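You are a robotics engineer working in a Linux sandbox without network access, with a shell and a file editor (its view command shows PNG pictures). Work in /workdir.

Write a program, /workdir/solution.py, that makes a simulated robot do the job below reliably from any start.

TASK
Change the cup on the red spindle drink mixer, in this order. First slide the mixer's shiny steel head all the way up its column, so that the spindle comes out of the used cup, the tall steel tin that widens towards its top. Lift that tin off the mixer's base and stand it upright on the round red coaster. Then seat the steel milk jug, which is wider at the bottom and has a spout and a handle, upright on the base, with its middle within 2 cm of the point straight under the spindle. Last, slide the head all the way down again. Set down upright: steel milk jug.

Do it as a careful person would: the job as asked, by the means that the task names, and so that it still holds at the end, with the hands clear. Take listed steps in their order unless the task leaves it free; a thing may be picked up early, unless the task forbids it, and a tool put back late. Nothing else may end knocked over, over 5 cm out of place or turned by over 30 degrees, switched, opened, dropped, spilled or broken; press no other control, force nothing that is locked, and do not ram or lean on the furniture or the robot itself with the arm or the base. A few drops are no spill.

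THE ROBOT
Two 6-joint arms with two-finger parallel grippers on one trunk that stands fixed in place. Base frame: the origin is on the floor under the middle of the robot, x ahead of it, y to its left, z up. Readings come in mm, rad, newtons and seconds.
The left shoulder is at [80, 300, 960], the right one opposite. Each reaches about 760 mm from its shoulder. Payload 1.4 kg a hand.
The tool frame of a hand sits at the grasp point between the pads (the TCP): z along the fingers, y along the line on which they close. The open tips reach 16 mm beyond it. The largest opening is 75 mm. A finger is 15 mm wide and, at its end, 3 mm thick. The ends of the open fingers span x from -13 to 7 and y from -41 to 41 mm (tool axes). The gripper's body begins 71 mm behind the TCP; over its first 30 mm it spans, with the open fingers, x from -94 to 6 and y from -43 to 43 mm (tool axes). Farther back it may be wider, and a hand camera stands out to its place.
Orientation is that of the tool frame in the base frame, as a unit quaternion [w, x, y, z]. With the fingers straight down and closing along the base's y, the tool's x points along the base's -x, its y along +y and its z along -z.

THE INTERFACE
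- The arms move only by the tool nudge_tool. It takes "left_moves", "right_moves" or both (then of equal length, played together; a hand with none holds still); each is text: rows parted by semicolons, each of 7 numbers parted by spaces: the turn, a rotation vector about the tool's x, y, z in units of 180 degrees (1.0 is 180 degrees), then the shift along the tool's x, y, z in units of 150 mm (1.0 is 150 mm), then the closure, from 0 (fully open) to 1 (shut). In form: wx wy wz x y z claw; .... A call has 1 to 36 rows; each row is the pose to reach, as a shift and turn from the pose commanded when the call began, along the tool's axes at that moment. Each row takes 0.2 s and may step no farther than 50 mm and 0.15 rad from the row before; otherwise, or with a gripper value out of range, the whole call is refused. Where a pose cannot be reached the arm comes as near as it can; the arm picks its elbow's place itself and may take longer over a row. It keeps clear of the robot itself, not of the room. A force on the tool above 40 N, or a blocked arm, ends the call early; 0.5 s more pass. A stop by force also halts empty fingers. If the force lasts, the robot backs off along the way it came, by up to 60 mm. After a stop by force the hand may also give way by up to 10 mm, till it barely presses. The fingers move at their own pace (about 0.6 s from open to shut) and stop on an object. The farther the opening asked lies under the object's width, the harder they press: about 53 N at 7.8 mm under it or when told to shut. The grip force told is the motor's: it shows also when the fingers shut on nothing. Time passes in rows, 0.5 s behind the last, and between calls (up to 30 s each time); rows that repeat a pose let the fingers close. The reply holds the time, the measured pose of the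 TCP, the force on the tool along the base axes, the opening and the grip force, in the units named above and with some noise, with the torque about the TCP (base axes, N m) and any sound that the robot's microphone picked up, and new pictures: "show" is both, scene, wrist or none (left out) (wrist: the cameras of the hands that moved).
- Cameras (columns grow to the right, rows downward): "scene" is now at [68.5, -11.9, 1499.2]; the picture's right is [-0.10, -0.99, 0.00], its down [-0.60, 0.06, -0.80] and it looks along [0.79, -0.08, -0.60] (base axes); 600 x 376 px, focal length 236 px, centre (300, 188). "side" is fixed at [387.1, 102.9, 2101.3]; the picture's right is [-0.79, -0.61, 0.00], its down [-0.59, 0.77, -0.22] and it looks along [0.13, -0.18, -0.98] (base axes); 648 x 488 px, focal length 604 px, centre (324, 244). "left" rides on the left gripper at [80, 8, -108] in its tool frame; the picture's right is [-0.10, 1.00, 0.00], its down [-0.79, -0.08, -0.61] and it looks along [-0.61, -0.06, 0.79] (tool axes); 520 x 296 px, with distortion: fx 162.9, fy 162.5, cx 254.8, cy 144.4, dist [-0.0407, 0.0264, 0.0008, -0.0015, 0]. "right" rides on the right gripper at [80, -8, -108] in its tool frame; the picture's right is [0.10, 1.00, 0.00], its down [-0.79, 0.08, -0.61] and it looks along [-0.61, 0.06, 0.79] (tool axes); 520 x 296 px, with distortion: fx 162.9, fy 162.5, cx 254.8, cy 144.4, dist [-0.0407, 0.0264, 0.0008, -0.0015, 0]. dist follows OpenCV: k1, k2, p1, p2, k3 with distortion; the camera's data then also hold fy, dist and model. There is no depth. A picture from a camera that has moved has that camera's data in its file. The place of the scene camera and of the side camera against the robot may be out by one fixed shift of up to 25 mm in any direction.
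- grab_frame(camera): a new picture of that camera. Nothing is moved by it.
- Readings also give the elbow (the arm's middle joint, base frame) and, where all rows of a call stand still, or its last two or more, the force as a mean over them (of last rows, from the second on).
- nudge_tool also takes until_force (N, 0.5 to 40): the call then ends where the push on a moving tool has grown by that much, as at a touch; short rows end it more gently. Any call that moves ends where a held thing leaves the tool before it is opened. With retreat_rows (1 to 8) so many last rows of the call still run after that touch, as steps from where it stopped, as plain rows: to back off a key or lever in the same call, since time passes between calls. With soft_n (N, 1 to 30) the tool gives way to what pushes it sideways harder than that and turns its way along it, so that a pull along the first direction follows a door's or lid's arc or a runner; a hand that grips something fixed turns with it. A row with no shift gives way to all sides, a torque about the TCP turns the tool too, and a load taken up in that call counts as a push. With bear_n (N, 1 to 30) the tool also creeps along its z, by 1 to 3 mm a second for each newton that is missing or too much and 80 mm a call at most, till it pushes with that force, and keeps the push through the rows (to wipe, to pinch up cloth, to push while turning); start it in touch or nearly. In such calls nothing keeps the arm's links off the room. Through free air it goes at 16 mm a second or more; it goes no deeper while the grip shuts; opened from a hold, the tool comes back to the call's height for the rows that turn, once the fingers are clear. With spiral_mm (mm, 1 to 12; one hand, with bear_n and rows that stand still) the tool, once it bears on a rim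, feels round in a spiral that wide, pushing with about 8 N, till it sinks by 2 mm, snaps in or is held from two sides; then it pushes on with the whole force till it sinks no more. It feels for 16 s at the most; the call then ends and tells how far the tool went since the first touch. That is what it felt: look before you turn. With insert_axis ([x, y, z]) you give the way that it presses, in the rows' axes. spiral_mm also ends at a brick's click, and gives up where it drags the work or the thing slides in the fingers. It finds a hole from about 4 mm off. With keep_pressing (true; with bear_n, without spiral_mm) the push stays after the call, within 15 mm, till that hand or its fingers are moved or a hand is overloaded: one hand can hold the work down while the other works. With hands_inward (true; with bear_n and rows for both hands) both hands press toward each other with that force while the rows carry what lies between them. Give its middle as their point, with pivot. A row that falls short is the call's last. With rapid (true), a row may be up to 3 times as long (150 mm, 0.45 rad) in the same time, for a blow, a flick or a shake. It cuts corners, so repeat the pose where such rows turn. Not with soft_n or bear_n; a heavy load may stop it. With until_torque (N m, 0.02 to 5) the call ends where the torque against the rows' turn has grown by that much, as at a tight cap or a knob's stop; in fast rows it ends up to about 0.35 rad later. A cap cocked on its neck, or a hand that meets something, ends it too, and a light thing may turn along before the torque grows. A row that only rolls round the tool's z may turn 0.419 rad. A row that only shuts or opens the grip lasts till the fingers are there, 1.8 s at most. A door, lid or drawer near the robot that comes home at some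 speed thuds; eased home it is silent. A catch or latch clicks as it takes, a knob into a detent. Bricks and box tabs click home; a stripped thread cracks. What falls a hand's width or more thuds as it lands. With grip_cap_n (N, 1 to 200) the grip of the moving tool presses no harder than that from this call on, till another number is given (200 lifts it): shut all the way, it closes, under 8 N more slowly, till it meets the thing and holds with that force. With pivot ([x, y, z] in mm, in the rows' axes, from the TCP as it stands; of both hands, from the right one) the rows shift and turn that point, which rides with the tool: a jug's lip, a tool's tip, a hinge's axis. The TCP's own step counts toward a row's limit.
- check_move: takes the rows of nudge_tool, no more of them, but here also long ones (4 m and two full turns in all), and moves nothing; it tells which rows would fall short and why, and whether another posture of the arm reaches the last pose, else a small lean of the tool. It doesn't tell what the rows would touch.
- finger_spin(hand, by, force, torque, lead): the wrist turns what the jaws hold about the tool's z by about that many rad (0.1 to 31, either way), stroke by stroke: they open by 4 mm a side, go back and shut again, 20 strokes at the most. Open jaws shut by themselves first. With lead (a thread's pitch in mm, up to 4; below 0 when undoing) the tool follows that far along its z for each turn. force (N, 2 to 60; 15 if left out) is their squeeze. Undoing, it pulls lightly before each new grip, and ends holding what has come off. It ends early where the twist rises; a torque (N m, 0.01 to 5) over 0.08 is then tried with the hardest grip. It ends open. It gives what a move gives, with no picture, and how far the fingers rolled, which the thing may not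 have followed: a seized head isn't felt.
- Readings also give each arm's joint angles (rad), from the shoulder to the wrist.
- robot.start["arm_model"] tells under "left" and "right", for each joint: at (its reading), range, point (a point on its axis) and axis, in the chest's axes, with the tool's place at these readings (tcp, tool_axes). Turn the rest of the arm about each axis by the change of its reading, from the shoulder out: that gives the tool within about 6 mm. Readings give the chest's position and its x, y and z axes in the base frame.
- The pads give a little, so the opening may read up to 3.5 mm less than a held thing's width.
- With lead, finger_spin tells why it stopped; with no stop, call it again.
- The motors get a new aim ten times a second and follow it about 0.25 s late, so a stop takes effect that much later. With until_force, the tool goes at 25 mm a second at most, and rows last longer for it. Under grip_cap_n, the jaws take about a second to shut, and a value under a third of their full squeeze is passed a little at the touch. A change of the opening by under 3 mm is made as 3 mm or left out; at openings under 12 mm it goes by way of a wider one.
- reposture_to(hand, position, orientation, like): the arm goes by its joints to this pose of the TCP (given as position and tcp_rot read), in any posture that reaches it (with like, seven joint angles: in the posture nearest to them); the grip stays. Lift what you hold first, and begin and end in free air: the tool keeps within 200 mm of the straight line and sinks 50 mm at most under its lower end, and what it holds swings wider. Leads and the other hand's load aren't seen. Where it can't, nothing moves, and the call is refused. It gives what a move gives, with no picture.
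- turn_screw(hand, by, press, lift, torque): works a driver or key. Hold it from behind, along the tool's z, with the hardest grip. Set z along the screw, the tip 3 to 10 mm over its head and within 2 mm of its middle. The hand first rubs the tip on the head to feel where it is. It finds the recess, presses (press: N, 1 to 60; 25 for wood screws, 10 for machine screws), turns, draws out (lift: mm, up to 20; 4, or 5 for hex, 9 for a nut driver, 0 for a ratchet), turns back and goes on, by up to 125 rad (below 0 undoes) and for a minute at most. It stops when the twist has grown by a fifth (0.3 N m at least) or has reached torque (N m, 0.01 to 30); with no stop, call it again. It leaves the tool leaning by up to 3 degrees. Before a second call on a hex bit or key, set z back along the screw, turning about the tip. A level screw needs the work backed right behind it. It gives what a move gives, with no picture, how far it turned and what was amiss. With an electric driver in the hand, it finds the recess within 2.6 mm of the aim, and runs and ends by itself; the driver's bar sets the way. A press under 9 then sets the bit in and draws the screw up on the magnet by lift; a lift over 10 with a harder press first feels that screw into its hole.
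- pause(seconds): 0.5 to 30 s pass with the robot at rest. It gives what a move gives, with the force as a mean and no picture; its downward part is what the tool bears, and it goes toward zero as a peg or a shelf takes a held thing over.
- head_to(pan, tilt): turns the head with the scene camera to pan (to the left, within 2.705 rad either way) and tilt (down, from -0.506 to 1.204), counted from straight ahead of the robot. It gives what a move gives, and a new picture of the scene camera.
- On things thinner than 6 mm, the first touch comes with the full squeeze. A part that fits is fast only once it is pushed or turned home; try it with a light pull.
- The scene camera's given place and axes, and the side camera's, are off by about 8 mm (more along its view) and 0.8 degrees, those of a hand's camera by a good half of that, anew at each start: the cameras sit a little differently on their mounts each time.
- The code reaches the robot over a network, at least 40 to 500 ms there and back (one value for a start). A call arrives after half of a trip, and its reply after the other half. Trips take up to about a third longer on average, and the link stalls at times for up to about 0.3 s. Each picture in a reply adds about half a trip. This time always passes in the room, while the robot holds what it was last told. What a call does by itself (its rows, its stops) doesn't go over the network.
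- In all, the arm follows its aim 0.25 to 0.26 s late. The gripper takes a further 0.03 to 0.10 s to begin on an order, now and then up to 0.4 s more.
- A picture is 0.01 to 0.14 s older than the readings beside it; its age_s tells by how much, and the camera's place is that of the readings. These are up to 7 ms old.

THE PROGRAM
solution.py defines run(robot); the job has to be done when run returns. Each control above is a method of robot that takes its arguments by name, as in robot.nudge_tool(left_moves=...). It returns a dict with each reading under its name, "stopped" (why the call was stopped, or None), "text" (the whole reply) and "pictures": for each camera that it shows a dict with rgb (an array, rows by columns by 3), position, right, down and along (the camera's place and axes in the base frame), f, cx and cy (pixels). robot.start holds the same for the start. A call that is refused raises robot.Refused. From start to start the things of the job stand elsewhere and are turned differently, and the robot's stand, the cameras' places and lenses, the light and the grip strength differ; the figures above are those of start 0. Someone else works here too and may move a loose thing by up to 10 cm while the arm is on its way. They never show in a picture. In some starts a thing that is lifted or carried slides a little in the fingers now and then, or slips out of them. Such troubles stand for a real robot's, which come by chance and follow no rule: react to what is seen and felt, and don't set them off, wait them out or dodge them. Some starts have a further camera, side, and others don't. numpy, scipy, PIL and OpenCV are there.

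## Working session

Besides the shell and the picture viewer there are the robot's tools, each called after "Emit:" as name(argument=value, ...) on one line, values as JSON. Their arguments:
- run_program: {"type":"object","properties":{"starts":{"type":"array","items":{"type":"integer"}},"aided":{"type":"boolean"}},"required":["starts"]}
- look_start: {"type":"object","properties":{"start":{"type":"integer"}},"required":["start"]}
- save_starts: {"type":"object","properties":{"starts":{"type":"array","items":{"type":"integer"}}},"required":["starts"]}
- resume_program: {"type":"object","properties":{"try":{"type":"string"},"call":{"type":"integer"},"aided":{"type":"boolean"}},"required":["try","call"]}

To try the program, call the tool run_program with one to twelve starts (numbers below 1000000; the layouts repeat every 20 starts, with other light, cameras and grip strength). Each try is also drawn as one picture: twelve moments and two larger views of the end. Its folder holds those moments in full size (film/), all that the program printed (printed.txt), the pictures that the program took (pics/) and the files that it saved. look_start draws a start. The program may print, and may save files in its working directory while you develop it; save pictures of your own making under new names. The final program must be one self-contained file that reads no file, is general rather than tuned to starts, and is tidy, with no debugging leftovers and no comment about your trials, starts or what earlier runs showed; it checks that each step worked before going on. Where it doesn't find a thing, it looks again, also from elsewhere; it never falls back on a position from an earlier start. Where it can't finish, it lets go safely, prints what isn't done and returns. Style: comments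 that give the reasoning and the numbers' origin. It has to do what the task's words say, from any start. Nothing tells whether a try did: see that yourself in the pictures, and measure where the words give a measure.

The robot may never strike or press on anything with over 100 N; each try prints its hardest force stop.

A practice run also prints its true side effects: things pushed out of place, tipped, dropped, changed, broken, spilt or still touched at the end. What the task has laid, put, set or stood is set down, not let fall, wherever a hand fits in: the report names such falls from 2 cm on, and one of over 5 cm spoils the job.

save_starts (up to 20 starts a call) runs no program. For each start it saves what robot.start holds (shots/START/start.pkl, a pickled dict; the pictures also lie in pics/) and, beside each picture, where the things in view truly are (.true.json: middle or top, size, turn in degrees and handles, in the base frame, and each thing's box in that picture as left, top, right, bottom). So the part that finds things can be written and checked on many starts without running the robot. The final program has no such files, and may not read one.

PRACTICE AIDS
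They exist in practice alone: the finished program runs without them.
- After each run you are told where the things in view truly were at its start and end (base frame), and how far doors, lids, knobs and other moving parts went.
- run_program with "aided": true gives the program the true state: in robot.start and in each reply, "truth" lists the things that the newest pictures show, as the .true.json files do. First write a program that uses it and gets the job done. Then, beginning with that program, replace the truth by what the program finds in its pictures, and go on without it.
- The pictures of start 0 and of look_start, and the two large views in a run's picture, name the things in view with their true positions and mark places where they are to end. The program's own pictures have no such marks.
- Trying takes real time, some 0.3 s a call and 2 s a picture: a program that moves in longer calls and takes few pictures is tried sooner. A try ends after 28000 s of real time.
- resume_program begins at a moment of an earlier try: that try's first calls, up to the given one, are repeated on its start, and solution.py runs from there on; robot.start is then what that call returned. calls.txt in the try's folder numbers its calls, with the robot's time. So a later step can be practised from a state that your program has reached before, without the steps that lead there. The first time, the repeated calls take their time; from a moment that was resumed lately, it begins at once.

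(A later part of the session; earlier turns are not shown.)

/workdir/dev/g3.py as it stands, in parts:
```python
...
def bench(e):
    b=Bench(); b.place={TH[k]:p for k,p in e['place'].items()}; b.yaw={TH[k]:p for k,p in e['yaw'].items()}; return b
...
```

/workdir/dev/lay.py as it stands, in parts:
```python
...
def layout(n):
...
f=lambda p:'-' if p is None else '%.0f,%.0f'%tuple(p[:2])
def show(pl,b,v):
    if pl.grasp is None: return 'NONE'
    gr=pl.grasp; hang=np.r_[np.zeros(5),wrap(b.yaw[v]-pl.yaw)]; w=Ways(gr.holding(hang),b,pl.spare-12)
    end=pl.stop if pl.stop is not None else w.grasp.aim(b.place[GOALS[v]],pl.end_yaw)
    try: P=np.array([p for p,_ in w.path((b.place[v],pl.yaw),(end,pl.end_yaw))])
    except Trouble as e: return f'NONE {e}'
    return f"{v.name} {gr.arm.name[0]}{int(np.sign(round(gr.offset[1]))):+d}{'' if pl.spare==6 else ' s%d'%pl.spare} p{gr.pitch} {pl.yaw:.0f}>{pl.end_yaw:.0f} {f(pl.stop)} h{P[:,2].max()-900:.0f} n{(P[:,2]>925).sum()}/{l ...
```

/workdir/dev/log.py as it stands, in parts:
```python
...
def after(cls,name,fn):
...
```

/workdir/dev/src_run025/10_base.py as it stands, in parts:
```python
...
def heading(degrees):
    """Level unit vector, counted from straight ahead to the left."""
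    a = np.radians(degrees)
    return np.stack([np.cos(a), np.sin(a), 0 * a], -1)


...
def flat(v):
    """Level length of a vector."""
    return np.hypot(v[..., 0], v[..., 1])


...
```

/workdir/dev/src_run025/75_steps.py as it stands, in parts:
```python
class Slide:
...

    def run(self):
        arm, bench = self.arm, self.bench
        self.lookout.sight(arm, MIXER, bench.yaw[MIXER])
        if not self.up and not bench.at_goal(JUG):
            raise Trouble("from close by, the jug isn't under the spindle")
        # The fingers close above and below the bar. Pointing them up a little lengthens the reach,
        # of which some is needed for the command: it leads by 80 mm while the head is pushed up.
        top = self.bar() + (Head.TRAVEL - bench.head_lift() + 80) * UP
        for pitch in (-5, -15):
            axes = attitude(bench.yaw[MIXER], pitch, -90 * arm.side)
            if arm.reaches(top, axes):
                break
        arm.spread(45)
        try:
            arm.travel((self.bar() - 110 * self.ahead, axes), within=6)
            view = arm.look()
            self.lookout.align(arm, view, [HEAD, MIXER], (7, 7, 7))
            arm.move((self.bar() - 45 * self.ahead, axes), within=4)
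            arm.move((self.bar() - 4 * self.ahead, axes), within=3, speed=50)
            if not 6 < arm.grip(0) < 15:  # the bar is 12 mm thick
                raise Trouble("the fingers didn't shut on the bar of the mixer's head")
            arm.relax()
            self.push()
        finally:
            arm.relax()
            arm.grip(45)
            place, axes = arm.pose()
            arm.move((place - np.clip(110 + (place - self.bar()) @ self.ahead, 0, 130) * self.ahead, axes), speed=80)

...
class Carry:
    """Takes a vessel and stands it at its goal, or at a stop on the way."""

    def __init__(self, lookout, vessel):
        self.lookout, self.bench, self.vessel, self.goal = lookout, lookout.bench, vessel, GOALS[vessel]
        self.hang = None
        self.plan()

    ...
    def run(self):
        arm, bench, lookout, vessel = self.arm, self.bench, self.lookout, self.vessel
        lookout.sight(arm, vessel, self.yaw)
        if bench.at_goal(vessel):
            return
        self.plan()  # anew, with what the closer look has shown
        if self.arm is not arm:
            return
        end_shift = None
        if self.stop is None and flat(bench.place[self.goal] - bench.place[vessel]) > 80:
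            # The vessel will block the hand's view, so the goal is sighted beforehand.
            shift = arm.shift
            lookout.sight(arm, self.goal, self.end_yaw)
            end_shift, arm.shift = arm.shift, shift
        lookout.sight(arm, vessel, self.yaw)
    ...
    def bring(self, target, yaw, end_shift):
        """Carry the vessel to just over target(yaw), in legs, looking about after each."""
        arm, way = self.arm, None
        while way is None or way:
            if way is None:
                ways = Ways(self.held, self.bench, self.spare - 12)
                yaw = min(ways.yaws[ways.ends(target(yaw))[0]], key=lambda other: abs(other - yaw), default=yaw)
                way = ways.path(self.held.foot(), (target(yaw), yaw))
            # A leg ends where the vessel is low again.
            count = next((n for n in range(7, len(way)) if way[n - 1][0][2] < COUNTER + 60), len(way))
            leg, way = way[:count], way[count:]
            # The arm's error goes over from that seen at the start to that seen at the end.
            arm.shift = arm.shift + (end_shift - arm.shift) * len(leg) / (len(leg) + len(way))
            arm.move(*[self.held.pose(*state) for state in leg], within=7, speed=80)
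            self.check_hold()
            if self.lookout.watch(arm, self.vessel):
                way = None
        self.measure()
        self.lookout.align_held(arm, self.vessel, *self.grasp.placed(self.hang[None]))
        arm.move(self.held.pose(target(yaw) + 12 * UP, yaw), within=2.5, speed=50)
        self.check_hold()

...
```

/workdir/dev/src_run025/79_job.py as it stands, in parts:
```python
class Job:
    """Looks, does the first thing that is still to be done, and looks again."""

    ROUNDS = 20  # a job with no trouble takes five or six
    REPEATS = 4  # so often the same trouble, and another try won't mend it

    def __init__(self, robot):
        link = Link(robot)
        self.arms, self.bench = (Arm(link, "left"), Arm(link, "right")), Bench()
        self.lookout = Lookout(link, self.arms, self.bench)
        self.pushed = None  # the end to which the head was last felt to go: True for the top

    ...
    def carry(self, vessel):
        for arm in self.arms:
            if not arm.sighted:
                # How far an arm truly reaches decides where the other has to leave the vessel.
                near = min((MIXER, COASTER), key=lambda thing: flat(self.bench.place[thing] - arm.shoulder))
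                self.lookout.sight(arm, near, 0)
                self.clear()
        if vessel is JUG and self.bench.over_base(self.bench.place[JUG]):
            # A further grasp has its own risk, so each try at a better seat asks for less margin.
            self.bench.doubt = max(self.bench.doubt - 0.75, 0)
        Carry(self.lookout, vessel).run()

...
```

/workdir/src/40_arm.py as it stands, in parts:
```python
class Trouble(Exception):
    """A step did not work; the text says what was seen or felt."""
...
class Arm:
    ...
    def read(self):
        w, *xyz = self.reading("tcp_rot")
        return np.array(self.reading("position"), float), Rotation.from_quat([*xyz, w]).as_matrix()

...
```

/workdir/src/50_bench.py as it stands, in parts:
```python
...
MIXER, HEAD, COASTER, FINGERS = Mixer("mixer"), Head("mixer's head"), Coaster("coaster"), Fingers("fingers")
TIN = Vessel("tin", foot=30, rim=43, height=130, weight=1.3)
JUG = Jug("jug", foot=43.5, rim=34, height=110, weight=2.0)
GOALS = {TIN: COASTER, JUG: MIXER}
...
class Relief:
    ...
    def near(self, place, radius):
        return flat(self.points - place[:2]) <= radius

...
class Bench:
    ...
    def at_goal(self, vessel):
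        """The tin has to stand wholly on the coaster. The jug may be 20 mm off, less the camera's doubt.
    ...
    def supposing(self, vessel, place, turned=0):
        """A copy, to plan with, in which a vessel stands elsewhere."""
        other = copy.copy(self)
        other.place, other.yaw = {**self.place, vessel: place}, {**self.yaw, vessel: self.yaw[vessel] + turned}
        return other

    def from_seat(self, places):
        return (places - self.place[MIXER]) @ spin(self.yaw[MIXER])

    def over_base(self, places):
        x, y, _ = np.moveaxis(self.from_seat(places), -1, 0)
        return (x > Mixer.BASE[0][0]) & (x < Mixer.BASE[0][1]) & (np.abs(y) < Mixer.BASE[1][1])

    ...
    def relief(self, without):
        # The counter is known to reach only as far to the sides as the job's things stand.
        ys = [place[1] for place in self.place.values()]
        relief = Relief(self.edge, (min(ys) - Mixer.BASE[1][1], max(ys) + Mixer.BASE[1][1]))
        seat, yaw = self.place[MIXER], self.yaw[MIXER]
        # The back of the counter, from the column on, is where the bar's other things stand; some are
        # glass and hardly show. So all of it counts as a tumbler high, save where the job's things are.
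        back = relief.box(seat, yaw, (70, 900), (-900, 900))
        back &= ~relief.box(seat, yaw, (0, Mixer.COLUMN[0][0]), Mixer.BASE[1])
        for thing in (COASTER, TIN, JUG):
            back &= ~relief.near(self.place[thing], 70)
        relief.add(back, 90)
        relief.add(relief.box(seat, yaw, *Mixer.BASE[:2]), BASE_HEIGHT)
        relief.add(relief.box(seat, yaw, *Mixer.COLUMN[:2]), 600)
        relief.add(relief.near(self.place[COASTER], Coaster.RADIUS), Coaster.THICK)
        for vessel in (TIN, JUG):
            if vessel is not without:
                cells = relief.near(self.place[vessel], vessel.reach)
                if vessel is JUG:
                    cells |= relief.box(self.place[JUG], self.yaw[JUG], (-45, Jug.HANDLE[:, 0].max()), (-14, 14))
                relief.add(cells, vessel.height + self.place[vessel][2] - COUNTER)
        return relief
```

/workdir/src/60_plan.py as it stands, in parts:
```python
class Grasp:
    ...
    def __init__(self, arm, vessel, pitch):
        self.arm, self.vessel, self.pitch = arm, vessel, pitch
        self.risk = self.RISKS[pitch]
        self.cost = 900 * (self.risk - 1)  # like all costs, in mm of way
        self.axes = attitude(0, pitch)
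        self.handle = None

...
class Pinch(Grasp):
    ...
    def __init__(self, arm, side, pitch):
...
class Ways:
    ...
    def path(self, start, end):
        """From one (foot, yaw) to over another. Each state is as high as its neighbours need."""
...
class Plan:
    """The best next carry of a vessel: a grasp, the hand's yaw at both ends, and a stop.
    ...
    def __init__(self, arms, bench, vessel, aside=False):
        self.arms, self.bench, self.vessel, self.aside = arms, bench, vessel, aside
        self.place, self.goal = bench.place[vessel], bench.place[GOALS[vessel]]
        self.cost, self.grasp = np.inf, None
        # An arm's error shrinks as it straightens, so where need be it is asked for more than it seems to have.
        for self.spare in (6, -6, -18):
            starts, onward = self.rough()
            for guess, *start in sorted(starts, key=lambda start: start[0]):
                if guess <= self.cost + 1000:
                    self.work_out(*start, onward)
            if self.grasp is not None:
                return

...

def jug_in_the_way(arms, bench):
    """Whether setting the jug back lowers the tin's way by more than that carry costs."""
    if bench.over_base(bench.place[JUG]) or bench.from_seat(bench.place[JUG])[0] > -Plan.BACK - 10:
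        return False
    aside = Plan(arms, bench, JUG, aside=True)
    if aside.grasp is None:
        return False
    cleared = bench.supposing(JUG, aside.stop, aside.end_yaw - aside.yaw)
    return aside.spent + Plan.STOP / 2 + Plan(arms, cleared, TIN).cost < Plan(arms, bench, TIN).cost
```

```bash
cd /workdir; python3 - <<'E'
p='src/60_plan.py'; s=open(p).read()
def rep(a,b):
    global s
    assert a in s, a
    s=s.replace(a,b)
rep(s[s.index("def jug_in_the_way"):],'''def plan_carry(arms, bench, vessel):
    """The next carry towards a vessel's goal. The jug is set back first where
    that lowers the tin's way by more than it costs: lifted over it, a slip would tip the tin."""
    plan, jug = Plan(arms, bench, vessel), bench.place[JUG]
    if vessel is TIN and not bench.over_base(jug) and bench.from_seat(jug)[0] < -Plan.BACK - 10:
        aside = Plan(arms, bench, JUG, aside=True)
        if aside.grasp is not None:
            cleared = bench.supposing(JUG, aside.stop, aside.end_yaw - aside.yaw)
            if aside.spent + Plan.STOP / 2 + Plan(arms, cleared, TIN).cost < plan.cost:
                return aside
    return plan
''')
rep("guess <= self.cost + 1000","guess <= self.cost + 300")
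open(p,'w').write(s)
p='src/75_steps.py'; s=open(p).read()
rep(s[s.index("    def __init__(self, lookout, vessel):"):s.index("    def run(self):\n        arm, bench, lookout, vessel")],'''    def __init__(self, lookout, plan):
        self.lookout, self.bench, self.vessel, self.goal = lookout, lookout.bench, plan.vessel, GOALS[plan.vessel]
        self.hang = None
        self.follow(plan)

    def follow(self, plan):
        if plan.grasp is None:
            raise Trouble(f"no arm has a clear way for the {self.vessel.name}")
        self.plan, self.arm, self.grasp, self.held = plan, plan.grasp.arm, plan.grasp, plan.grasp
        self.yaw, self.stop, self.end_yaw = plan.yaw, plan.stop, plan.end_yaw

''')
rep("        self.plan()  # anew, with what the closer look has shown\n","        self.follow(Plan(lookout.arms, bench, vessel, self.plan.aside))  # anew, with what the closer look has shown\n")
rep("self.spare - 12","self.plan.spare - 12")
open(p,'w').write(s)
p='src/79_job.py'; s=open(p).read()
rep("Carry(self.lookout, vessel).run()","Carry(self.lookout, plan_carry(self.arms, self.bench, vessel)).run()")
rep("ROUNDS = 20  # a job with no trouble takes five or six","ROUNDS = 25  # a job with no trouble takes up to seven")
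open(p,'w').write(s)
E
grep -n "plan\|Carry" dev/log.py | cut -c1-260
cat > dev/t2.py <<'E'
# whole chain of plans for layouts; with "m<seed>" a random move of tin or jug
from lay import *
seed=[a for a in sys.argv[1:] if a[0]=='m']; rng=np.random.default_rng(int(seed[0][1:])) if seed else None
def moved(b,v):
    for _ in range(999):
        p=b.place[v]+rng.uniform(30,100)*heading(rng.uniform(0,360)); x,y,_=p-b.place[MIXER]
        if b.over_base(b.place[v]):
            if -42<x<38 and abs(y)<50: return p
            continue
        if p[0]<b.edge+5+v.foot or (x>-70-45 and abs(y)<80+45) or x>20: continue
        if all(flat(p-b.place[o])>105 for o in (TIN,JUG,COASTER) if o is not v): return p
for n in [int(a) for a in sys.argv[1:] if a[0]!='m'] or range(20):
    arms,b=layout(n); t0=time.time()
    out=f"{n} M{f(b.place[MIXER])} J{f(b.place[JUG])} C{f(b.place[COASTER])}"; when=rng.integers(4) if seed else -1
    for k in range(9):
        v=TIN if not b.at_goal(TIN) else JUG
        if b.at_goal(v): break
        pl=plan_carry(arms,b,v); v=pl.vessel
        if k==when:
            b.place[v]=moved(b,v); out+=f" MOVE {v.name} {f(b.place[v])}"; continue
        txt=show(pl,b,v); out+=' | '+txt.split(' c')[0]
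        if 'NONE' in txt: break
        b.place[v]=pl.stop if pl.stop is not None else b.place[GOALS[v]]-(v is JUG)*8*heading(b.yaw[v]+pl.end_yaw-pl.yaw); b.yaw[v]+=pl.end_yaw-pl.yaw
    print(out,'%.0fs'%(time.time()-t0),flush=True)
E
timeout 570 python3 dev/t2.py m1 0 1 2 3 4 5 6 7 8 9 > /tmp/a.txt 2>&1 & timeout 570 python3 dev/t2.py m2 10 11 12 13 14 15 16 17 18 19 > /tmp/b.txt 2>&1; wait; cat /tmp/a.txt /tmp/b.txt | sed -E 's/ n[0-9]+\/[0-9]+//g'
```

```text
65:after(Carry,'plan',lambda s,r,*a:say('PLAN',s.vessel.name,s.arm.name,int(np.sign(round(s.grasp.offset[1]))),s.grasp.pitch,s.yaw,s.stop,s.end_yaw,'spare',s.spare))
71:for n in ('check_hold','hover','let_go'): after(Carry,n,_st(n))
72:after(Carry,'measure',lambda s,r:say('  HANG',s.hang,'bend',np.degrees(s.arm.bend),'handle %.0f'%(s.held.foot()[1]+s.hang[5]),tv(s.vessel)))
73:after(Carry,'bring',lambda s,r,target,yaw,sh:say('  AIM',target(yaw)-s.bench.place[MIXER]+true(MIXER),'true goal',true(s.goal)))
74:after(Carry,'take',lambda *a:0)
0 M670,-140 J518,72 C617,191 | jug l+0 p20 -20>-10 640,25 h20 MOVE tin 671,-172 | tin r-1 p25 10>30 535,-5 h40 | tin l+1 p45 -20>0 - h25 | jug r+0 p20 20>20 - h40 53s
1 M670,-190 J515,51 C673,238 | jug l+0 p20 -20>-20 640,-25 h20 | tin r-1 p25 10>20 535,-85 h40 MOVE tin 535,-133 | tin l+1 p25 -40>-10 - h25 | jug r+0 p20 20>10 - h40 54s
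2 M620,-190 J535,13 C493,143 MOVE jug 598,5 | tin r-1 p25 10>40 - h40 | jug r+0 p30 10>0 - h80 32s
3 M670,-240 J578,44 C535,252 | jug r+0 p20 10>30 640,-30 h20 MOVE tin 638,-246 | tin r-1 p35 10>30 535,45 h40 | tin l+1 p45 -30>-10 - h25 | jug r+0 p20 20>10 - h40 58s
4 M670,-190 J515,86 C549,314 | tin r-1 p25 0>20 610,-40 h40 | tin l-1 p25 -30>0 - h59 | jug r+0 p20 20>10 - h40 57s
5 M670,-190 J587,101 C541,278 | jug l+0 p20 -20>-20 640,-10 h20 MOVE tin 648,-217 | tin r-1 p35 0>40 535,65 h40 | tin l+1 p45 -20>0 - h25 | jug r+0 p20 20>10 - h40 49s
6 M670,-190 J548,10 C558,318 | jug r+0 p20 10>30 640,-25 h20 | tin r-1 p25 10>30 535,50 h40 | tin l+1 p45 -30>0 - h25 MOVE jug 635,46 | jug r+0 p20 20>10 - h40 50s
7 M670,-190 J599,88 C596,265 | jug l+0 p20 -20>-20 640,-10 h20 | tin r-1 p25 10>40 535,65 h40 | tin l+1 p45 -20>-10 - h25 MOVE jug 551,-15 | jug r+0 p20 20>10 - h40 49s
8 M670,-140 J604,46 C625,294 | jug r+0 p20 10>30 640,25 h20 | tin r-1 p25 20>30 535,-50 h40 MOVE tin 526,12 | tin l+1 p45 -30>20 - h25 | jug r+0 p20 20>10 - h40 56s
9 M670,-240 J561,-35 C664,266 | jug r+0 p20 10>20 640,-75 h20 | tin r-1 p35 -10>30 565,30 h40 MOVE tin 546,6 | tin l+1 p35 -30>10 - h25 | jug r+0 p20 10>10 - h40 57s
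10 M670,-290 J585,-137 C578,238 | jug r+0 p20 10>20 640,-125 h20 | tin r-1 p35 -10>30 535,10 h40 | tin l+1 p45 -30>-10 - h25 MOVE jug 611,-146 | jug r+0 p20 10>10 - h40 60s
11 M720,-240 J554,-65 C708,167 | jug r+0 p20 10>20 690,-75 h20 MOVE tin 715,-207 | tin r+1 p25 20>30 585,0 h40 | tin l+1 p25 -30>0 - h25 | jug r+0 p20 10>10 - h40 46s
12 M620,-190 J531,-28 C472,216 MOVE jug 572,28 | tin r-1 p25 10>40 - h40 | jug r+0 p20 20>10 - h40 50s
13 M670,-290 J625,-43 C535,203 | tin r-1 p35 -10>40 535,70 h40 | tin l+1 p45 -20>-10 - h25 MOVE jug 596,-96 | jug r+0 p20 10>0 - h40 64s
14 M720,-190 J568,67 C607,223 | jug r+0 p20 10>20 690,-25 h20 | tin r-1 p25 -10>30 585,95 h40 | tin l+1 p45 -10>-10 - h25 MOVE jug 630,24 | jug r+0 p20 20>20 - h40 49s
15 M670,-190 J599,71 C550,237 | jug r+0 p20 20>30 640,5 h20 MOVE tin 646,-154 | tin r+1 p35 20>40 535,80 h40 | tin l+1 p45 -20>-10 - h25 | jug r+0 p20 10>10 - h40 51s
16 M720,-240 J603,11 C588,240 | jug r+0 p20 10>20 690,-75 h20 | tin r-1 p25 -10>30 585,90 h40 MOVE tin 600,-1 | tin l+1 p35 -10>-10 - h25 | jug r+0 p20 10>10 - h40 47s
17 M620,-190 J585,-30 C518,156 | tin r-1 p25 10>40 - h40 | jug r+0 p20 20>10 - h40 16s
18 M720,-240 J608,-14 C681,168 | jug r+0 p20 10>20 690,-75 h20 | tin r-1 p25 -10>30 615,45 h40 | tin l+1 p25 -20>-10 - h25 MOVE jug 597,-58 | jug r+0 p20 20>0 - h40 46s
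19 M670,-190 J606,95 C522,323 | jug l+0 p20 -20>-20 640,-10 h20 MOVE tin 681,-154 | tin r+1 p25 10>40 535,65 h40 | tin l+1 p45 -20>0 - h25 | jug r+0 p20 20>10 - h40 56s
```

```bash
cd /workdir; python3 - <<'E'
p='src/60_plan.py'; s=open(p).read()
def rep(a,b):
    global s
    assert a in s, a
    s=s.replace(a,b)
rep('''            if aside.spent + Plan.STOP / 2 + Plan(arms, cleared, TIN).cost < plan.cost:''','''            # Most of that carry lies on the jug's own way, so as a rule only its grasp counts.
            if max(aside.spent, Plan.STOP / 2) + Plan(arms, cleared, TIN).cost < plan.cost:''')
open(p,'w').write(s)
p='src/50_bench.py'; s=open(p).read()
rep('''        for thing in (COASTER, TIN, JUG):
            back &= ~relief.near(self.place[thing], 70)
''','''        for place in self.place[COASTER], self.place[TIN], self.place[JUG] + 35 * heading(self.yaw[JUG]):
            back &= ~relief.near(place, 70)
''')
open(p,'w').write(s)
p='dev/log.py'; s=open(p).read()
rep("after(Carry,'plan',","after(Carry,'follow',"); rep("'spare',s.spare))","'spare',s.plan.spare,'cost %.0f/%.0f'%(s.plan.spent,s.plan.cost)))")
open(p,'w').write(s)
E
cat > /tmp/t.py <<'E'
import sys; sys.path.insert(0,'/workdir/dev')
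from lay import *
arms,b=layout(2); b.place[TIN]=b.place[COASTER]
for x in (590,598,605,612,620):
    b.place[JUG]=np.array([x,5,900.]); print(x,show(Plan(arms,b,JUG),b,JUG))
E
python3 /tmp/t.py & python3 dev/t2.py 4 0 18; wait; dev/build.sh dev/log.py
```

```text
590 jug r+0 p20 20>10 - h40 n11/14 c822/822
598 jug r+0 p20 20>10 - h40 n11/14 c826/827
605 jug r+0 p20 20>10 - h40 n11/14 c826/827
612 jug r+0 p20 20>10 - h40 n11/14 c826/827
620 jug r+0 p20 20>10 - h40 n11/14 c831/832
4 M670,-190 J515,86 C549,314 | jug l+0 p20 -20>-20 640,-25 h20 n0/9 | tin r-1 p25 10>30 535,50 h40 n10/26 | tin l+1 p45 -30>0 - h25 n0/19 | jug r+0 p20 20>10 - h40 n11/12 48s
0 M670,-140 J518,72 C617,191 | jug l+0 p20 -20>-10 640,25 h20 n0/9 | tin r-1 p25 20>30 535,-5 h40 n10/19 | tin l+1 p45 -20>0 - h25 n0/14 | jug r+0 p20 20>20 - h40 n11/12 46s
18 M720,-240 J608,-14 C681,168 | jug r+0 p20 10>20 690,-75 h20 n0/6 | tin r-1 p25 -10>30 615,45 h40 n10/29 | tin l+1 p25 -20>-10 - h25 n0/9 | jug r+0 p20 10>10 - h40 n11/12 43s
```

Emit:
run_program(starts=[213,214,221,200,85,103,118,211,216,204,202,210], aided=true)

```text
start 213: the program ran to its end; ended at 423 s after 173 calls; force stops 0; side effects: none; picture: runs/026_start213/film.png
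truly, at the start (base frame, mm): mixer head middle [684.0, -290.0, 1215.0], slid to -0.0 (shut 0.0, open 120.0); mixing tin middle [670.0, -290.0, 985.0], turned 0.0 degrees; cork coaster middle [535.0, 203.0, 902.0], turned 24.0 degrees; steel milk jug middle [641.0, -43.0, 955.0], turned 0.0 degrees; drink mixer base top [670.0, -290.0, 920.0], turned -90.0 degrees; mixer spindle middle [670.0, -290.0, 1038.0], turned to 0.0 degrees (shut 0.0, open 360.0); drink mixer middle [705.0, -290.0, 1116.0], turned -90.0 degrees; mixer speed knob middle [760.0, -345.0, 933.0], turned to 0.0 degrees (shut 0.0, open 120.0); garnish drawer middle [692.0, -76.0, 751.0], slid to 0.0 (shut 0.0, open 400.0); rocks glass middle [800.0, 330.0, 943.0], turned 0.0 degrees; rocks glass middle [780.0, 110.0, 943.0], turned 0.0 degrees; lime half middle [795.0, -100.0, 926.0], turned 0.0 degrees
truly, at the end (base frame, mm): mixer head middle [684.0, -290.0, 1215.0], slid to -0.0 (shut 0.0, open 120.0); mixing tin middle [536.0, 202.0, 970.0], turned 47.0 degrees; cork coaster middle [535.0, 203.0, 902.0], turned 24.0 degrees; steel milk jug middle [685.0, -293.0, 975.0], turned -4.0 degrees; drink mixer base top [670.0, -290.0, 920.0], turned -90.0 degrees; mixer spindle middle [670.0, -290.0, 1038.0], turned to -0.0 degrees (shut 0.0, open 360.0)
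truly, parts that move: mixer head slides from 0 (shut) to 120 (open) mm: -0 at the start, -0 to 120 on the way, -0 at the end; mixer spindle turns from 0 (shut) to 360 (open) degrees: 0 at the start, 0 to 0 on the way, -0 at the end; mixer speed knob turns from 0 (shut) to 120 (open) degrees: 0 at the start, 0 to 0 on the way, 0 at the end; garnish drawer slides from 0 (shut) to 400 (open) mm: 0 at the start, 0 to 0 on the way, 0 at the end; press ram slides from 0 (shut) to 75 (open) mm: -0 at the start, -0 to -0 on the way, -0 at the end
Done.

start 214: the program ran to its end; ended at 515 s after 171 calls; force stops 0; side effects: mixing tin tipped; mixing tin was dropped, not set down; mixing tin was let fall 4 cm into its place; picture: runs/026_start214/film.png
truly, at the start (base frame, mm): mixer head middle [734.0, -190.0, 1215.0], slid to -0.0 (shut 0.0, open 120.0); mixing tin middle [720.0, -190.0, 985.0], turned 0.0 degrees; cork coaster middle [607.0, 223.0, 902.0], turned -49.0 degrees; steel milk jug middle [584.0, 67.0, 955.0], turned 0.0 degrees; drink mixer base top [720.0, -190.0, 920.0], turned -90.0 degrees; mixer spindle middle [720.0, -190.0, 1038.0], turned to 0.0 degrees (shut 0.0, open 360.0); drink mixer middle [755.0, -190.0, 1116.0], turned -90.0 degrees; rocks glass middle [830.0, 210.0, 943.0], turned 0.0 degrees
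truly, at the end (base frame, mm): mixer head middle [734.0, -190.0, 1334.0], slid to 119.2 (shut 0.0, open 120.0); mixing tin middle [609.0, -287.0, 936.0], turned 7.0 degrees; cork coaster middle [607.0, 223.0, 902.0], turned -49.0 degrees; steel milk jug middle [712.0, -23.0, 955.0], turned -6.0 degrees; drink mixer base top [720.0, -190.0, 920.0], turned -90.0 degrees; mixer spindle middle [720.0, -190.0, 1157.0], turned to 0.0 degrees (shut 0.0, open 360.0)
truly, parts that move: mixer head slides from 0 (shut) to 120 (open) mm: -0 at the start, -0 to 120 on the way, 119.2 at the end; mixer spindle turns from 0 (shut) to 360 (open) degrees: 0 at the start, 0 to 0 on the way, 0 at the end; mixer speed knob turns from 0 (shut) to 120 (open) degrees: 0 at the start, 0 to 0 on the way, 0 at the end; garnish drawer slides from 0 (shut) to 400 (open) mm: 0 at the start, 0 to 0 on the way, 0 at the end
Trouble: the tin has slid to the fingertips.
Trouble: the right arm was stopped: stopped in row 7 (right hand): the held thing left the tool; the commanded pose is now the measured one.
Trouble: no picture shows the tin.
Trouble: no picture shows the tin.
Trouble: no picture shows the tin.
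Trouble: no picture shows the tin.
Not done: stand the tin on the coaster; seat the jug under the spindle; slide the head down.

start 221: the program ran to its end; ended at 690 s after 243 calls; force stops 0; side effects: none; picture: runs/026_start221/film.png
truly, at the start (base frame, mm): mixer head middle [684.0, -190.0, 1215.0], slid to -0.0 (shut 0.0, open 120.0); mixing tin middle [670.0, -190.0, 985.0], turned 0.0 degrees; cork coaster middle [673.0, 238.0, 902.0], turned -86.0 degrees; steel milk jug middle [531.0, 51.0, 955.0], turned 0.0 degrees; drink mixer base top [670.0, -190.0, 920.0], turned -90.0 degrees; mixer spindle middle [670.0, -190.0, 1038.0], turned to 0.0 degrees (shut 0.0, open 360.0); drink mixer middle [705.0, -190.0, 1116.0], turned -90.0 degrees; rocks glass middle [780.0, 210.0, 943.0], turned 0.0 degrees; garnish drawer middle [692.0, 24.0, 751.0], slid to 0.0 (shut 0.0, open 400.0); rocks glass middle [800.0, 430.0, 943.0], turned 0.0 degrees
truly, at the end (base frame, mm): mixer head middle [684.0, -190.0, 1215.0], slid to -0.0 (shut 0.0, open 120.0); mixing tin middle [675.0, 245.0, 970.0], turned 54.0 degrees; cork coaster middle [673.0, 238.0, 902.0], turned -86.0 degrees; steel milk jug middle [677.0, -188.0, 975.0], turned 0.0 degrees; drink mixer base top [670.0, -190.0, 920.0], turned -90.0 degrees; mixer spindle middle [670.0, -190.0, 1038.0], turned to 0.0 degrees (shut 0.0, open 360.0)
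truly, parts that move: mixer head slides from 0 (shut) to 120 (open) mm: -0 at the start, -0 to 120 on the way, -0 at the end; mixer spindle turns from 0 (shut) to 360 (open) degrees: 0 at the start, 0 to 0 on the way, 0 at the end; garnish drawer slides from 0 (shut) to 400 (open) mm: 0 at the start, 0 to 0 on the way, 0 at the end; mixer speed knob turns from 0 (shut) to 120 (open) degrees: 0 at the start, 0 to 0 on the way, 0 at the end; press ram slides from 0 (shut) to 75 (open) mm: -0 at the start, -0 to -0 on the way, -0 at the end; ice crusher crank turns from 0 (shut) to 360 (open) degrees: -0 at the start, -0 to -0 on the way, -0 at the end
Trouble: the left hand's camera doesn't show the jug where it stood.
Trouble: the left arm was stopped: stopped in row 3 (left hand): the held thing left the tool; the commanded pose is now the measured one.
Done.

start 200: the program ran to its end; ended at 552 s after 207 calls; force stops 0; side effects: none; picture: runs/026_start200/film.png
truly, at the start (base frame, mm): mixer head middle [684.0, -140.0, 1215.0], slid to -0.0 (shut 0.0, open 120.0); mixing tin middle [670.0, -140.0, 985.0], turned 0.0 degrees; cork coaster middle [617.0, 191.0, 902.0], turned 111.0 degrees; steel milk jug middle [534.0, 72.0, 955.0], turned 0.0 degrees; drink mixer base top [670.0, -140.0, 920.0], turned -90.0 degrees; mixer spindle middle [670.0, -140.0, 1038.0], turned to 0.0 degrees (shut 0.0, open 360.0); rocks glass middle [780.0, 260.0, 943.0], turned 0.0 degrees; garnish drawer middle [692.0, 74.0, 751.0], slid to 0.0 (shut 0.0, open 400.0); drink mixer middle [705.0, -140.0, 1116.0], turned -90.0 degrees; lime half middle [795.0, 125.0, 926.0], turned 0.0 degrees; rocks glass middle [800.0, 480.0, 943.0], turned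 0.0 degrees
truly, at the end (base frame, mm): mixer head middle [684.0, -140.0, 1215.0], slid to -0.0 (shut 0.0, open 120.0); mixing tin middle [624.0, 189.0, 970.0], turned 67.0 degrees; cork coaster middle [617.0, 191.0, 902.0], turned 111.0 degrees; steel milk jug middle [674.0, -141.0, 975.0], turned 8.0 degrees; drink mixer base top [670.0, -140.0, 920.0], turned -90.0 degrees; mixer spindle middle [670.0, -140.0, 1038.0], turned to 0.0 degrees (shut 0.0, open 360.0)
truly, parts that move: mixer head slides from 0 (shut) to 120 (open) mm: -0 at the start, -0 to 120 on the way, -0 at the end; mixer spindle turns from 0 (shut) to 360 (open) degrees: 0 at the start, 0 to 0 on the way, 0 at the end; garnish drawer slides from 0 (shut) to 400 (open) mm: 0 at the start, 0 to 0 on the way, 0 at the end; mixer speed knob turns from 0 (shut) to 120 (open) degrees: 0 at the start, 0 to 0 on the way, 0 at the end; press ram slides from 0 (shut) to 75 (open) mm: -0 at the start, -0 to -0 on the way, -0 at the end
Done.

start 85: the program ran to its end; ended at 755 s after 270 calls; force stops 0; side effects: red coaster2 was pushed out of place; picture: runs/026_start85/film.png
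truly, at the start (base frame, mm): mixer head middle [684.0, -190.0, 1215.0], slid to -0.0 (shut 0.0, open 120.0); mixing tin middle [670.0, -190.0, 985.0], turned 0.0 degrees; cork coaster middle [541.0, 278.0, 902.0], turned 52.0 degrees; steel milk jug middle [603.0, 101.0, 955.0], turned 0.0 degrees; drink mixer base top [670.0, -190.0, 920.0], turned -90.0 degrees; mixer spindle middle [670.0, -190.0, 1038.0], turned to 0.0 degrees (shut 0.0, open 360.0); mixer speed knob middle [760.0, -245.0, 933.0], turned to 0.0 degrees (shut 0.0, open 120.0); drink mixer middle [705.0, -190.0, 1116.0], turned -90.0 degrees; rocks glass middle [780.0, 210.0, 943.0], turned 0.0 degrees; garnish drawer middle [692.0, 24.0, 751.0], slid to 0.0 (shut 0.0, open 400.0); rocks glass middle [800.0, 430.0, 943.0], turned 0.0 degrees
truly, at the end (base frame, mm): mixer head middle [684.0, -190.0, 1335.0], slid to 119.8 (shut 0.0, open 120.0); mixing tin middle [536.0, -33.0, 965.0], turned 12.0 degrees; cork coaster middle [536.0, 513.0, 902.0], turned 45.0 degrees; steel milk jug middle [659.0, -11.0, 955.0], turned -1.0 degrees; drink mixer base top [670.0, -190.0, 920.0], turned -90.0 degrees; mixer spindle middle [670.0, -190.0, 1158.0], turned to -0.0 degrees (shut 0.0, open 360.0)
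truly, parts that move: mixer head slides from 0 (shut) to 120 (open) mm: -0 at the start, -0 to 120 on the way, 119.8 at the end; mixer spindle turns from 0 (shut) to 360 (open) degrees: 0 at the start, 0 to 0 on the way, -0 at the end; mixer speed knob turns from 0 (shut) to 120 (open) degrees: 0 at the start, 0 to 0 on the way, 0 at the end; garnish drawer slides from 0 (shut) to 400 (open) mm: 0 at the start, 0 to 0 on the way, 0 at the end; press ram slides from 0 (shut) to 75 (open) mm: -0 at the start, -0 to -0 on the way, -0 at the end; fixings drawer slides from 0 (shut) to 400 (open) mm: 0 at the start, 0 to 0 on the way, 0 at the end
Trouble: an end of the way is out of reach.
Trouble: an end of the way is out of reach.
Trouble: an end of the way is out of reach.
Trouble: an end of the way is out of reach.
Not done: stand the tin on the coaster; seat the jug under the spindle; slide the head down.

start 103: the program ran to its end; ended at 639 s after 242 calls; force stops 0; side effects: milk pitcher tipped; milk pitcher was dropped, not set down; picture: runs/026_start103/film.png
truly, at the start (base frame, mm): mixer head middle [684.0, -240.0, 1215.0], slid to -0.0 (shut 0.0, open 120.0); mixing tin middle [670.0, -240.0, 985.0], turned 0.0 degrees; cork coaster middle [535.0, 252.0, 902.0], turned -80.0 degrees; steel milk jug middle [594.0, 44.0, 955.0], turned 0.0 degrees; drink mixer base top [670.0, -240.0, 920.0], turned -90.0 degrees; mixer spindle middle [670.0, -240.0, 1038.0], turned to 0.0 degrees (shut 0.0, open 360.0); mixer speed knob middle [760.0, -295.0, 933.0], turned to 0.0 degrees (shut 0.0, open 120.0); drink mixer middle [705.0, -240.0, 1116.0], turned -90.0 degrees; rocks glass middle [780.0, 160.0, 943.0], turned 0.0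 degrees; rocks glass middle [800.0, 380.0, 943.0], turned 0.0 degrees; garnish drawer middle [692.0, -26.0, 751.0], slid to 0.0 (shut 0.0, open 400.0)
truly, at the end (base frame, mm): mixer head middle [684.0, -240.0, 1335.0], slid to 119.7 (shut 0.0, open 120.0); mixing tin middle [533.0, 241.0, 970.0], turned 20.0 degrees; cork coaster middle [535.0, 252.0, 902.0], turned -80.0 degrees; steel milk jug middle [648.0, -45.0, 942.0], turned 5.0 degrees; drink mixer base top [670.0, -240.0, 920.0], turned -90.0 degrees; mixer spindle middle [670.0, -240.0, 1157.0], turned to 0.0 degrees (shut 0.0, open 360.0)
truly, parts that move: mixer head slides from 0 (shut) to 120 (open) mm: -0 at the start, -0 to 120 on the way, 119.7 at the end; mixer spindle turns from 0 (shut) to 360 (open) degrees: 0 at the start, 0 to 0 on the way, 0 at the end; mixer speed knob turns from 0 (shut) to 120 (open) degrees: 0 at the start, 0 to 0 on the way, 0 at the end; garnish drawer slides from 0 (shut) to 400 (open) mm: 0 at the start, 0 to 0 on the way, 0 at the end; press ram slides from 0 (shut) to 75 (open) mm: -0 at the start, -0 to -0 on the way, -0 at the end
Trouble: the left hand's camera doesn't show the tin where it stood.
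Trouble: the right arm was stopped: stopped in row 5 (right hand): the held thing left the tool; the commanded pose is now the measured one.
Trouble: no arm has a clear way for the jug.
Trouble: no arm has a clear way for the jug.
Trouble: no arm has a clear way for the jug.
Trouble: no arm has a clear way for the jug.
Not done: seat the jug under the spindle; slide the head down.

start 118: the program ran to its end; ended at 397 s after 150 calls; force stops 0; side effects: mixing tin tipped; mixing tin was dropped, not set down; picture: runs/026_start118/film.png
truly, at the start (base frame, mm): mixer head middle [734.0, -240.0, 1215.0], slid to -0.0 (shut 0.0, open 120.0); mixing tin middle [720.0, -240.0, 985.0], turned 0.0 degrees; cork coaster middle [681.0, 168.0, 902.0], turned 32.0 degrees; steel milk jug middle [624.0, -14.0, 955.0], turned 0.0 degrees; drink mixer base top [720.0, -240.0, 920.0], turned -90.0 degrees; mixer spindle middle [720.0, -240.0, 1038.0], turned to 0.0 degrees (shut 0.0, open 360.0); drink mixer middle [755.0, -240.0, 1116.0], turned -90.0 degrees
truly, at the end (base frame, mm): mixer head middle [734.0, -240.0, 1335.0], slid to 119.8 (shut 0.0, open 120.0); mixing tin middle [575.0, -173.0, 936.0], turned 80.0 degrees; cork coaster middle [681.0, 168.0, 902.0], turned 32.0 degrees; steel milk jug middle [709.0, -72.0, 955.0], turned 14.0 degrees; drink mixer base top [720.0, -240.0, 920.0], turned -90.0 degrees
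truly, parts that move: mixer head slides from 0 (shut) to 120 (open) mm: -0 at the start, -0 to 120 on the way, 119.8 at the end; mixer spindle turns from 0 (shut) to 360 (open) degrees: 0 at the start, 0 to 0 on the way, -0 at the end; mixer speed knob turns from 0 (shut) to 120 (open) degrees: 0 at the start, 0 to 0 on the way, 0 at the end; garnish drawer slides from 0 (shut) to 400 (open) mm: 0 at the start, 0 to 0 on the way, 0 at the end
Trouble: the right arm was stopped: stopped in row 10 (right hand): the held thing left the tool; the commanded pose is now the measured one.
Trouble: no picture shows the tin.
Trouble: no picture shows the tin.
Trouble: no picture shows the tin.
Trouble: no picture shows the tin.
Not done: stand the tin on the coaster; seat the jug under the spindle; slide the head down.

start 211: the program ran to its end; ended at 528 s after 225 calls; force stops 0; side effects: none; picture: runs/026_start211/film.png
truly, at the start (base frame, mm): mixer head middle [734.0, -240.0, 1215.0], slid to -0.0 (shut 0.0, open 120.0); mixing tin middle [720.0, -240.0, 985.0], turned 0.0 degrees; cork coaster middle [708.0, 167.0, 902.0], turned -86.0 degrees; steel milk jug middle [570.0, -65.0, 955.0], turned 0.0 degrees; drink mixer base top [720.0, -240.0, 920.0], turned -90.0 degrees; mixer spindle middle [720.0, -240.0, 1038.0], turned to 0.0 degrees (shut 0.0, open 360.0); mixer speed knob middle [810.0, -295.0, 933.0], turned to 0.0 degrees (shut 0.0, open 120.0); drink mixer middle [755.0, -240.0, 1116.0], turned -90.0 degrees
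truly, at the end (base frame, mm): mixer head middle [734.0, -240.0, 1215.0], slid to -0.0 (shut 0.0, open 120.0); mixing tin middle [715.0, 170.0, 970.0], turned 61.0 degrees; cork coaster middle [708.0, 167.0, 902.0], turned -86.0 degrees; steel milk jug middle [736.0, -239.0, 975.0], turned 0.0 degrees; drink mixer base top [720.0, -240.0, 920.0], turned -90.0 degrees; mixer spindle middle [720.0, -240.0, 1038.0], turned to 5.3 degrees (shut 0.0, open 360.0)
truly, parts that move: mixer head slides from 0 (shut) to 120 (open) mm: -0 at the start, -0 to 120 on the way, -0 at the end; mixer spindle turns from 0 (shut) to 360 (open) degrees: 0 at the start, 0 to 5.3 on the way, 5.3 at the end; mixer speed knob turns from 0 (shut) to 120 (open) degrees: 0 at the start, 0 to 0 on the way, 0 at the end; garnish drawer slides from 0 (shut) to 400 (open) mm: 0 at the start, 0 to 0 on the way, 0 at the end; press ram slides from 0 (shut) to 75 (open) mm: -0 at the start, -0 to -0 on the way, -0 at the end; ice crusher crank turns from 0 (shut) to 360 (open) degrees: -0 at the start, -0 to -0 on the way, -0 at the end
Trouble: the right hand's camera doesn't show the jug where it stood.
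Trouble: the right arm was stopped: stopped in row 2 (right hand): the held thing left the tool; the commanded pose is now the measured one.
Done.

start 216: the program ran to its end; ended at 617 s after 246 calls; force stops 0; side effects: none; picture: runs/026_start216/film.png
truly, at the start (base frame, mm): mixer head middle [734.0, -240.0, 1215.0], slid to -0.0 (shut 0.0, open 120.0); mixing tin middle [720.0, -240.0, 985.0], turned 0.0 degrees; cork coaster middle [588.0, 240.0, 902.0], turned 40.0 degrees; steel milk jug middle [619.0, 11.0, 955.0], turned 0.0 degrees; drink mixer base top [720.0, -240.0, 920.0], turned -90.0 degrees; mixer spindle middle [720.0, -240.0, 1038.0], turned to 0.0 degrees (shut 0.0, open 360.0); drink mixer middle [755.0, -240.0, 1116.0], turned -90.0 degrees
truly, at the end (base frame, mm): mixer head middle [734.0, -240.0, 1215.0], slid to -0.0 (shut 0.0, open 120.0); mixing tin middle [591.0, 241.0, 970.0], turned 47.0 degrees; cork coaster middle [588.0, 240.0, 902.0], turned 40.0 degrees; steel milk jug middle [729.0, -236.0, 975.0], turned 12.0 degrees; drink mixer base top [720.0, -240.0, 920.0], turned -90.0 degrees
truly, parts that move: mixer head slides from 0 (shut) to 120 (open) mm: -0 at the start, -0 to 120 on the way, -0 at the end; mixer spindle turns from 0 (shut) to 360 (open) degrees: 0 at the start, 0 to 0 on the way, 0 at the end; mixer speed knob turns from 0 (shut) to 120 (open) degrees: 0 at the start, 0 to 0 on the way, 0 at the end; garnish drawer slides from 0 (shut) to 400 (open) mm: 0 at the start, 0 to 0 on the way, 0 at the end; press ram slides from 0 (shut) to 75 (open) mm: -0 at the start, -0 to -0 on the way, -0 at the end
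Trouble: the right hand is held up 15 mm from its aim.
Trouble: the right hand's camera doesn't show the tin where it stood.
Done.

start 204: the program ran to its end; ended at 497 s after 191 calls; force stops 0; side effects: milk pitcher tipped; picture: runs/026_start204/film.png
truly, at the start (base frame, mm): mixer head middle [684.0, -190.0, 1215.0], slid to -0.0 (shut 0.0, open 120.0); mixing tin middle [670.0, -190.0, 985.0], turned 0.0 degrees; cork coaster middle [549.0, 314.0, 902.0], turned 12.0 degrees; steel milk jug middle [531.0, 86.0, 955.0], turned 0.0 degrees; drink mixer base top [670.0, -190.0, 920.0], turned -90.0 degrees; mixer spindle middle [670.0, -190.0, 1038.0], turned to 0.0 degrees (shut 0.0, open 360.0); mixer speed knob middle [760.0, -245.0, 933.0], turned to 0.0 degrees (shut 0.0, open 120.0); drink mixer middle [705.0, -190.0, 1116.0], turned -90.0 degrees; rocks glass middle [780.0, 210.0, 943.0], turned 0.0 degrees; garnish drawer middle [692.0, 24.0, 751.0], slid to 0.0 (shut 0.0, open 400.0); rocks glass middle [800.0, 430.0, 943.0], turned 0.0 degrees
truly, at the end (base frame, mm): mixer head middle [684.0, -190.0, 1335.0], slid to 119.8 (shut 0.0, open 120.0); mixing tin middle [548.0, 313.0, 970.0], turned 56.0 degrees; cork coaster middle [549.0, 314.0, 902.0], turned 12.0 degrees; steel milk jug middle [663.0, -34.0, 935.0], turned 67.0 degrees; drink mixer base top [670.0, -190.0, 920.0], turned -90.0 degrees; mixer spindle middle [670.0, -190.0, 1158.0], turned to -0.0 degrees (shut 0.0, open 360.0)
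truly, parts that move: mixer head slides from 0 (shut) to 120 (open) mm: -0 at the start, -0 to 120 on the way, 119.8 at the end; mixer spindle turns from 0 (shut) to 360 (open) degrees: 0 at the start, 0 to 0 on the way, -0 at the end; mixer speed knob turns from 0 (shut) to 120 (open) degrees: 0 at the start, 0 to 0 on the way, 0 at the end; garnish drawer slides from 0 (shut) to 400 (open) mm: 0 at the start, 0 to 0 on the way, 0 at the end; press ram slides from 0 (shut) to 75 (open) mm: -0 at the start, -0 to -0 on the way, -0 at the end
Trouble: the left arm was stopped: stopped in row 13 (left hand): the held thing left the tool; the commanded pose is now the measured one.
Trouble: the right hand's camera doesn't show the jug where it stood.
Trouble: no arm has a clear way for the jug.
Trouble: no arm has a clear way for the jug.
Trouble: no arm has a clear way for the jug.
Trouble: no arm has a clear way for the jug.
Not done: seat the jug under the spindle; slide the head down.

start 202: the program ran to its end; ended at 471 s after 174 calls; force stops 0; side effects: none; picture: runs/026_start202/film.png
truly, at the start (base frame, mm): mixer head middle [634.0, -190.0, 1215.0], slid to -0.0 (shut 0.0, open 120.0); mixing tin middle [620.0, -190.0, 985.0], turned 0.0 degrees; cork coaster middle [493.0, 143.0, 902.0], turned 9.0 degrees; steel milk jug middle [551.0, 13.0, 955.0], turned 0.0 degrees; drink mixer base top [620.0, -190.0, 920.0], turned -90.0 degrees; mixer spindle middle [620.0, -190.0, 1038.0], turned to 0.0 degrees (shut 0.0, open 360.0); drink mixer middle [655.0, -190.0, 1116.0], turned -90.0 degrees; rocks glass middle [730.0, 210.0, 943.0], turned 0.0 degrees
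truly, at the end (base frame, mm): mixer head middle [634.0, -190.0, 1215.0], slid to -0.0 (shut 0.0, open 120.0); mixing tin middle [501.0, 151.0, 970.0], turned 29.0 degrees; cork coaster middle [493.0, 143.0, 902.0], turned 9.0 degrees; steel milk jug middle [629.0, -190.0, 975.0], turned 0.0 degrees; drink mixer base top [620.0, -190.0, 920.0], turned -90.0 degrees; mixer spindle middle [620.0, -190.0, 1038.0], turned to 0.0 degrees (shut 0.0, open 360.0); drink mixer middle [655.0, -190.0, 1116.0], turned -90.0 degrees
truly, parts that move: mixer head slides from 0 (shut) to 120 (open) mm: -0 at the start, -0 to 120 on the way, -0 at the end; mixer spindle turns from 0 (shut) to 360 (open) degrees: 0 at the start, 0 to 0 on the way, 0 at the end; mixer speed knob turns from 0 (shut) to 120 (open) degrees: 0 at the start, 0 to 0 on the way, 0 at the end; garnish drawer slides from 0 (shut) to 400 (open) mm: 0 at the start, 0 to 0 on the way, 0 at the end; press ram slides from 0 (shut) to 75 (open) mm: -0 at the start, -0 to -0 on the way, -0 at the end
Done.

start 210: the program ran to its end; ended at 517 s after 212 calls; force stops 0; side effects: none; picture: runs/026_start210/film.png
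truly, at the start (base frame, mm): mixer head middle [684.0, -290.0, 1215.0], slid to -0.0 (shut 0.0, open 120.0); mixing tin middle [670.0, -290.0, 985.0], turned 0.0 degrees; cork coaster middle [578.0, 238.0, 902.0], turned -142.0 degrees; steel milk jug middle [601.0, -137.0, 955.0], turned 0.0 degrees; drink mixer base top [670.0, -290.0, 920.0], turned -90.0 degrees; mixer spindle middle [670.0, -290.0, 1038.0], turned to 0.0 degrees (shut 0.0, open 360.0); drink mixer middle [705.0, -290.0, 1116.0], turned -90.0 degrees; garnish drawer middle [692.0, -76.0, 751.0], slid to 0.0 (shut 0.0, open 400.0); rocks glass middle [800.0, 330.0, 943.0], turned 0.0 degrees; rocks glass middle [780.0, 110.0, 943.0], turned 0.0 degrees; lime half middle [795.0, -100.0, 926.0], turned 0.0 degrees
truly, at the end (base frame, mm): mixer head middle [684.0, -290.0, 1215.0], slid to -0.0 (shut 0.0, open 120.0); mixing tin middle [581.0, 240.0, 970.0], turned 53.0 degrees; cork coaster middle [578.0, 238.0, 902.0], turned -142.0 degrees; steel milk jug middle [678.0, -292.0, 975.0], turned 5.0 degrees; drink mixer base top [670.0, -290.0, 920.0], turned -90.0 degrees; mixer spindle middle [670.0, -290.0, 1038.0], turned to -0.0 degrees (shut 0.0, open 360.0)
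truly, parts that move: mixer head slides from 0 (shut) to 120 (open) mm: -0 at the start, -0 to 120 on the way, -0 at the end; mixer spindle turns from 0 (shut) to 360 (open) degrees: 0 at the start, 0 to 0 on the way, -0 at the end; garnish drawer slides from 0 (shut) to 400 (open) mm: 0 at the start, 0 to 0 on the way, 0 at the end; mixer speed knob turns from 0 (shut) to 120 (open) degrees: 0 at the start, 0 to 0 on the way, 0 at the end; press ram slides from 0 (shut) to 75 (open) mm: -0 at the start, -0 to -0 on the way, -0 at the end; ice crusher crank turns from 0 (shut) to 360 (open) degrees: -0 at the start, -0 to -0 on the way, -0 at the end
Done.
```

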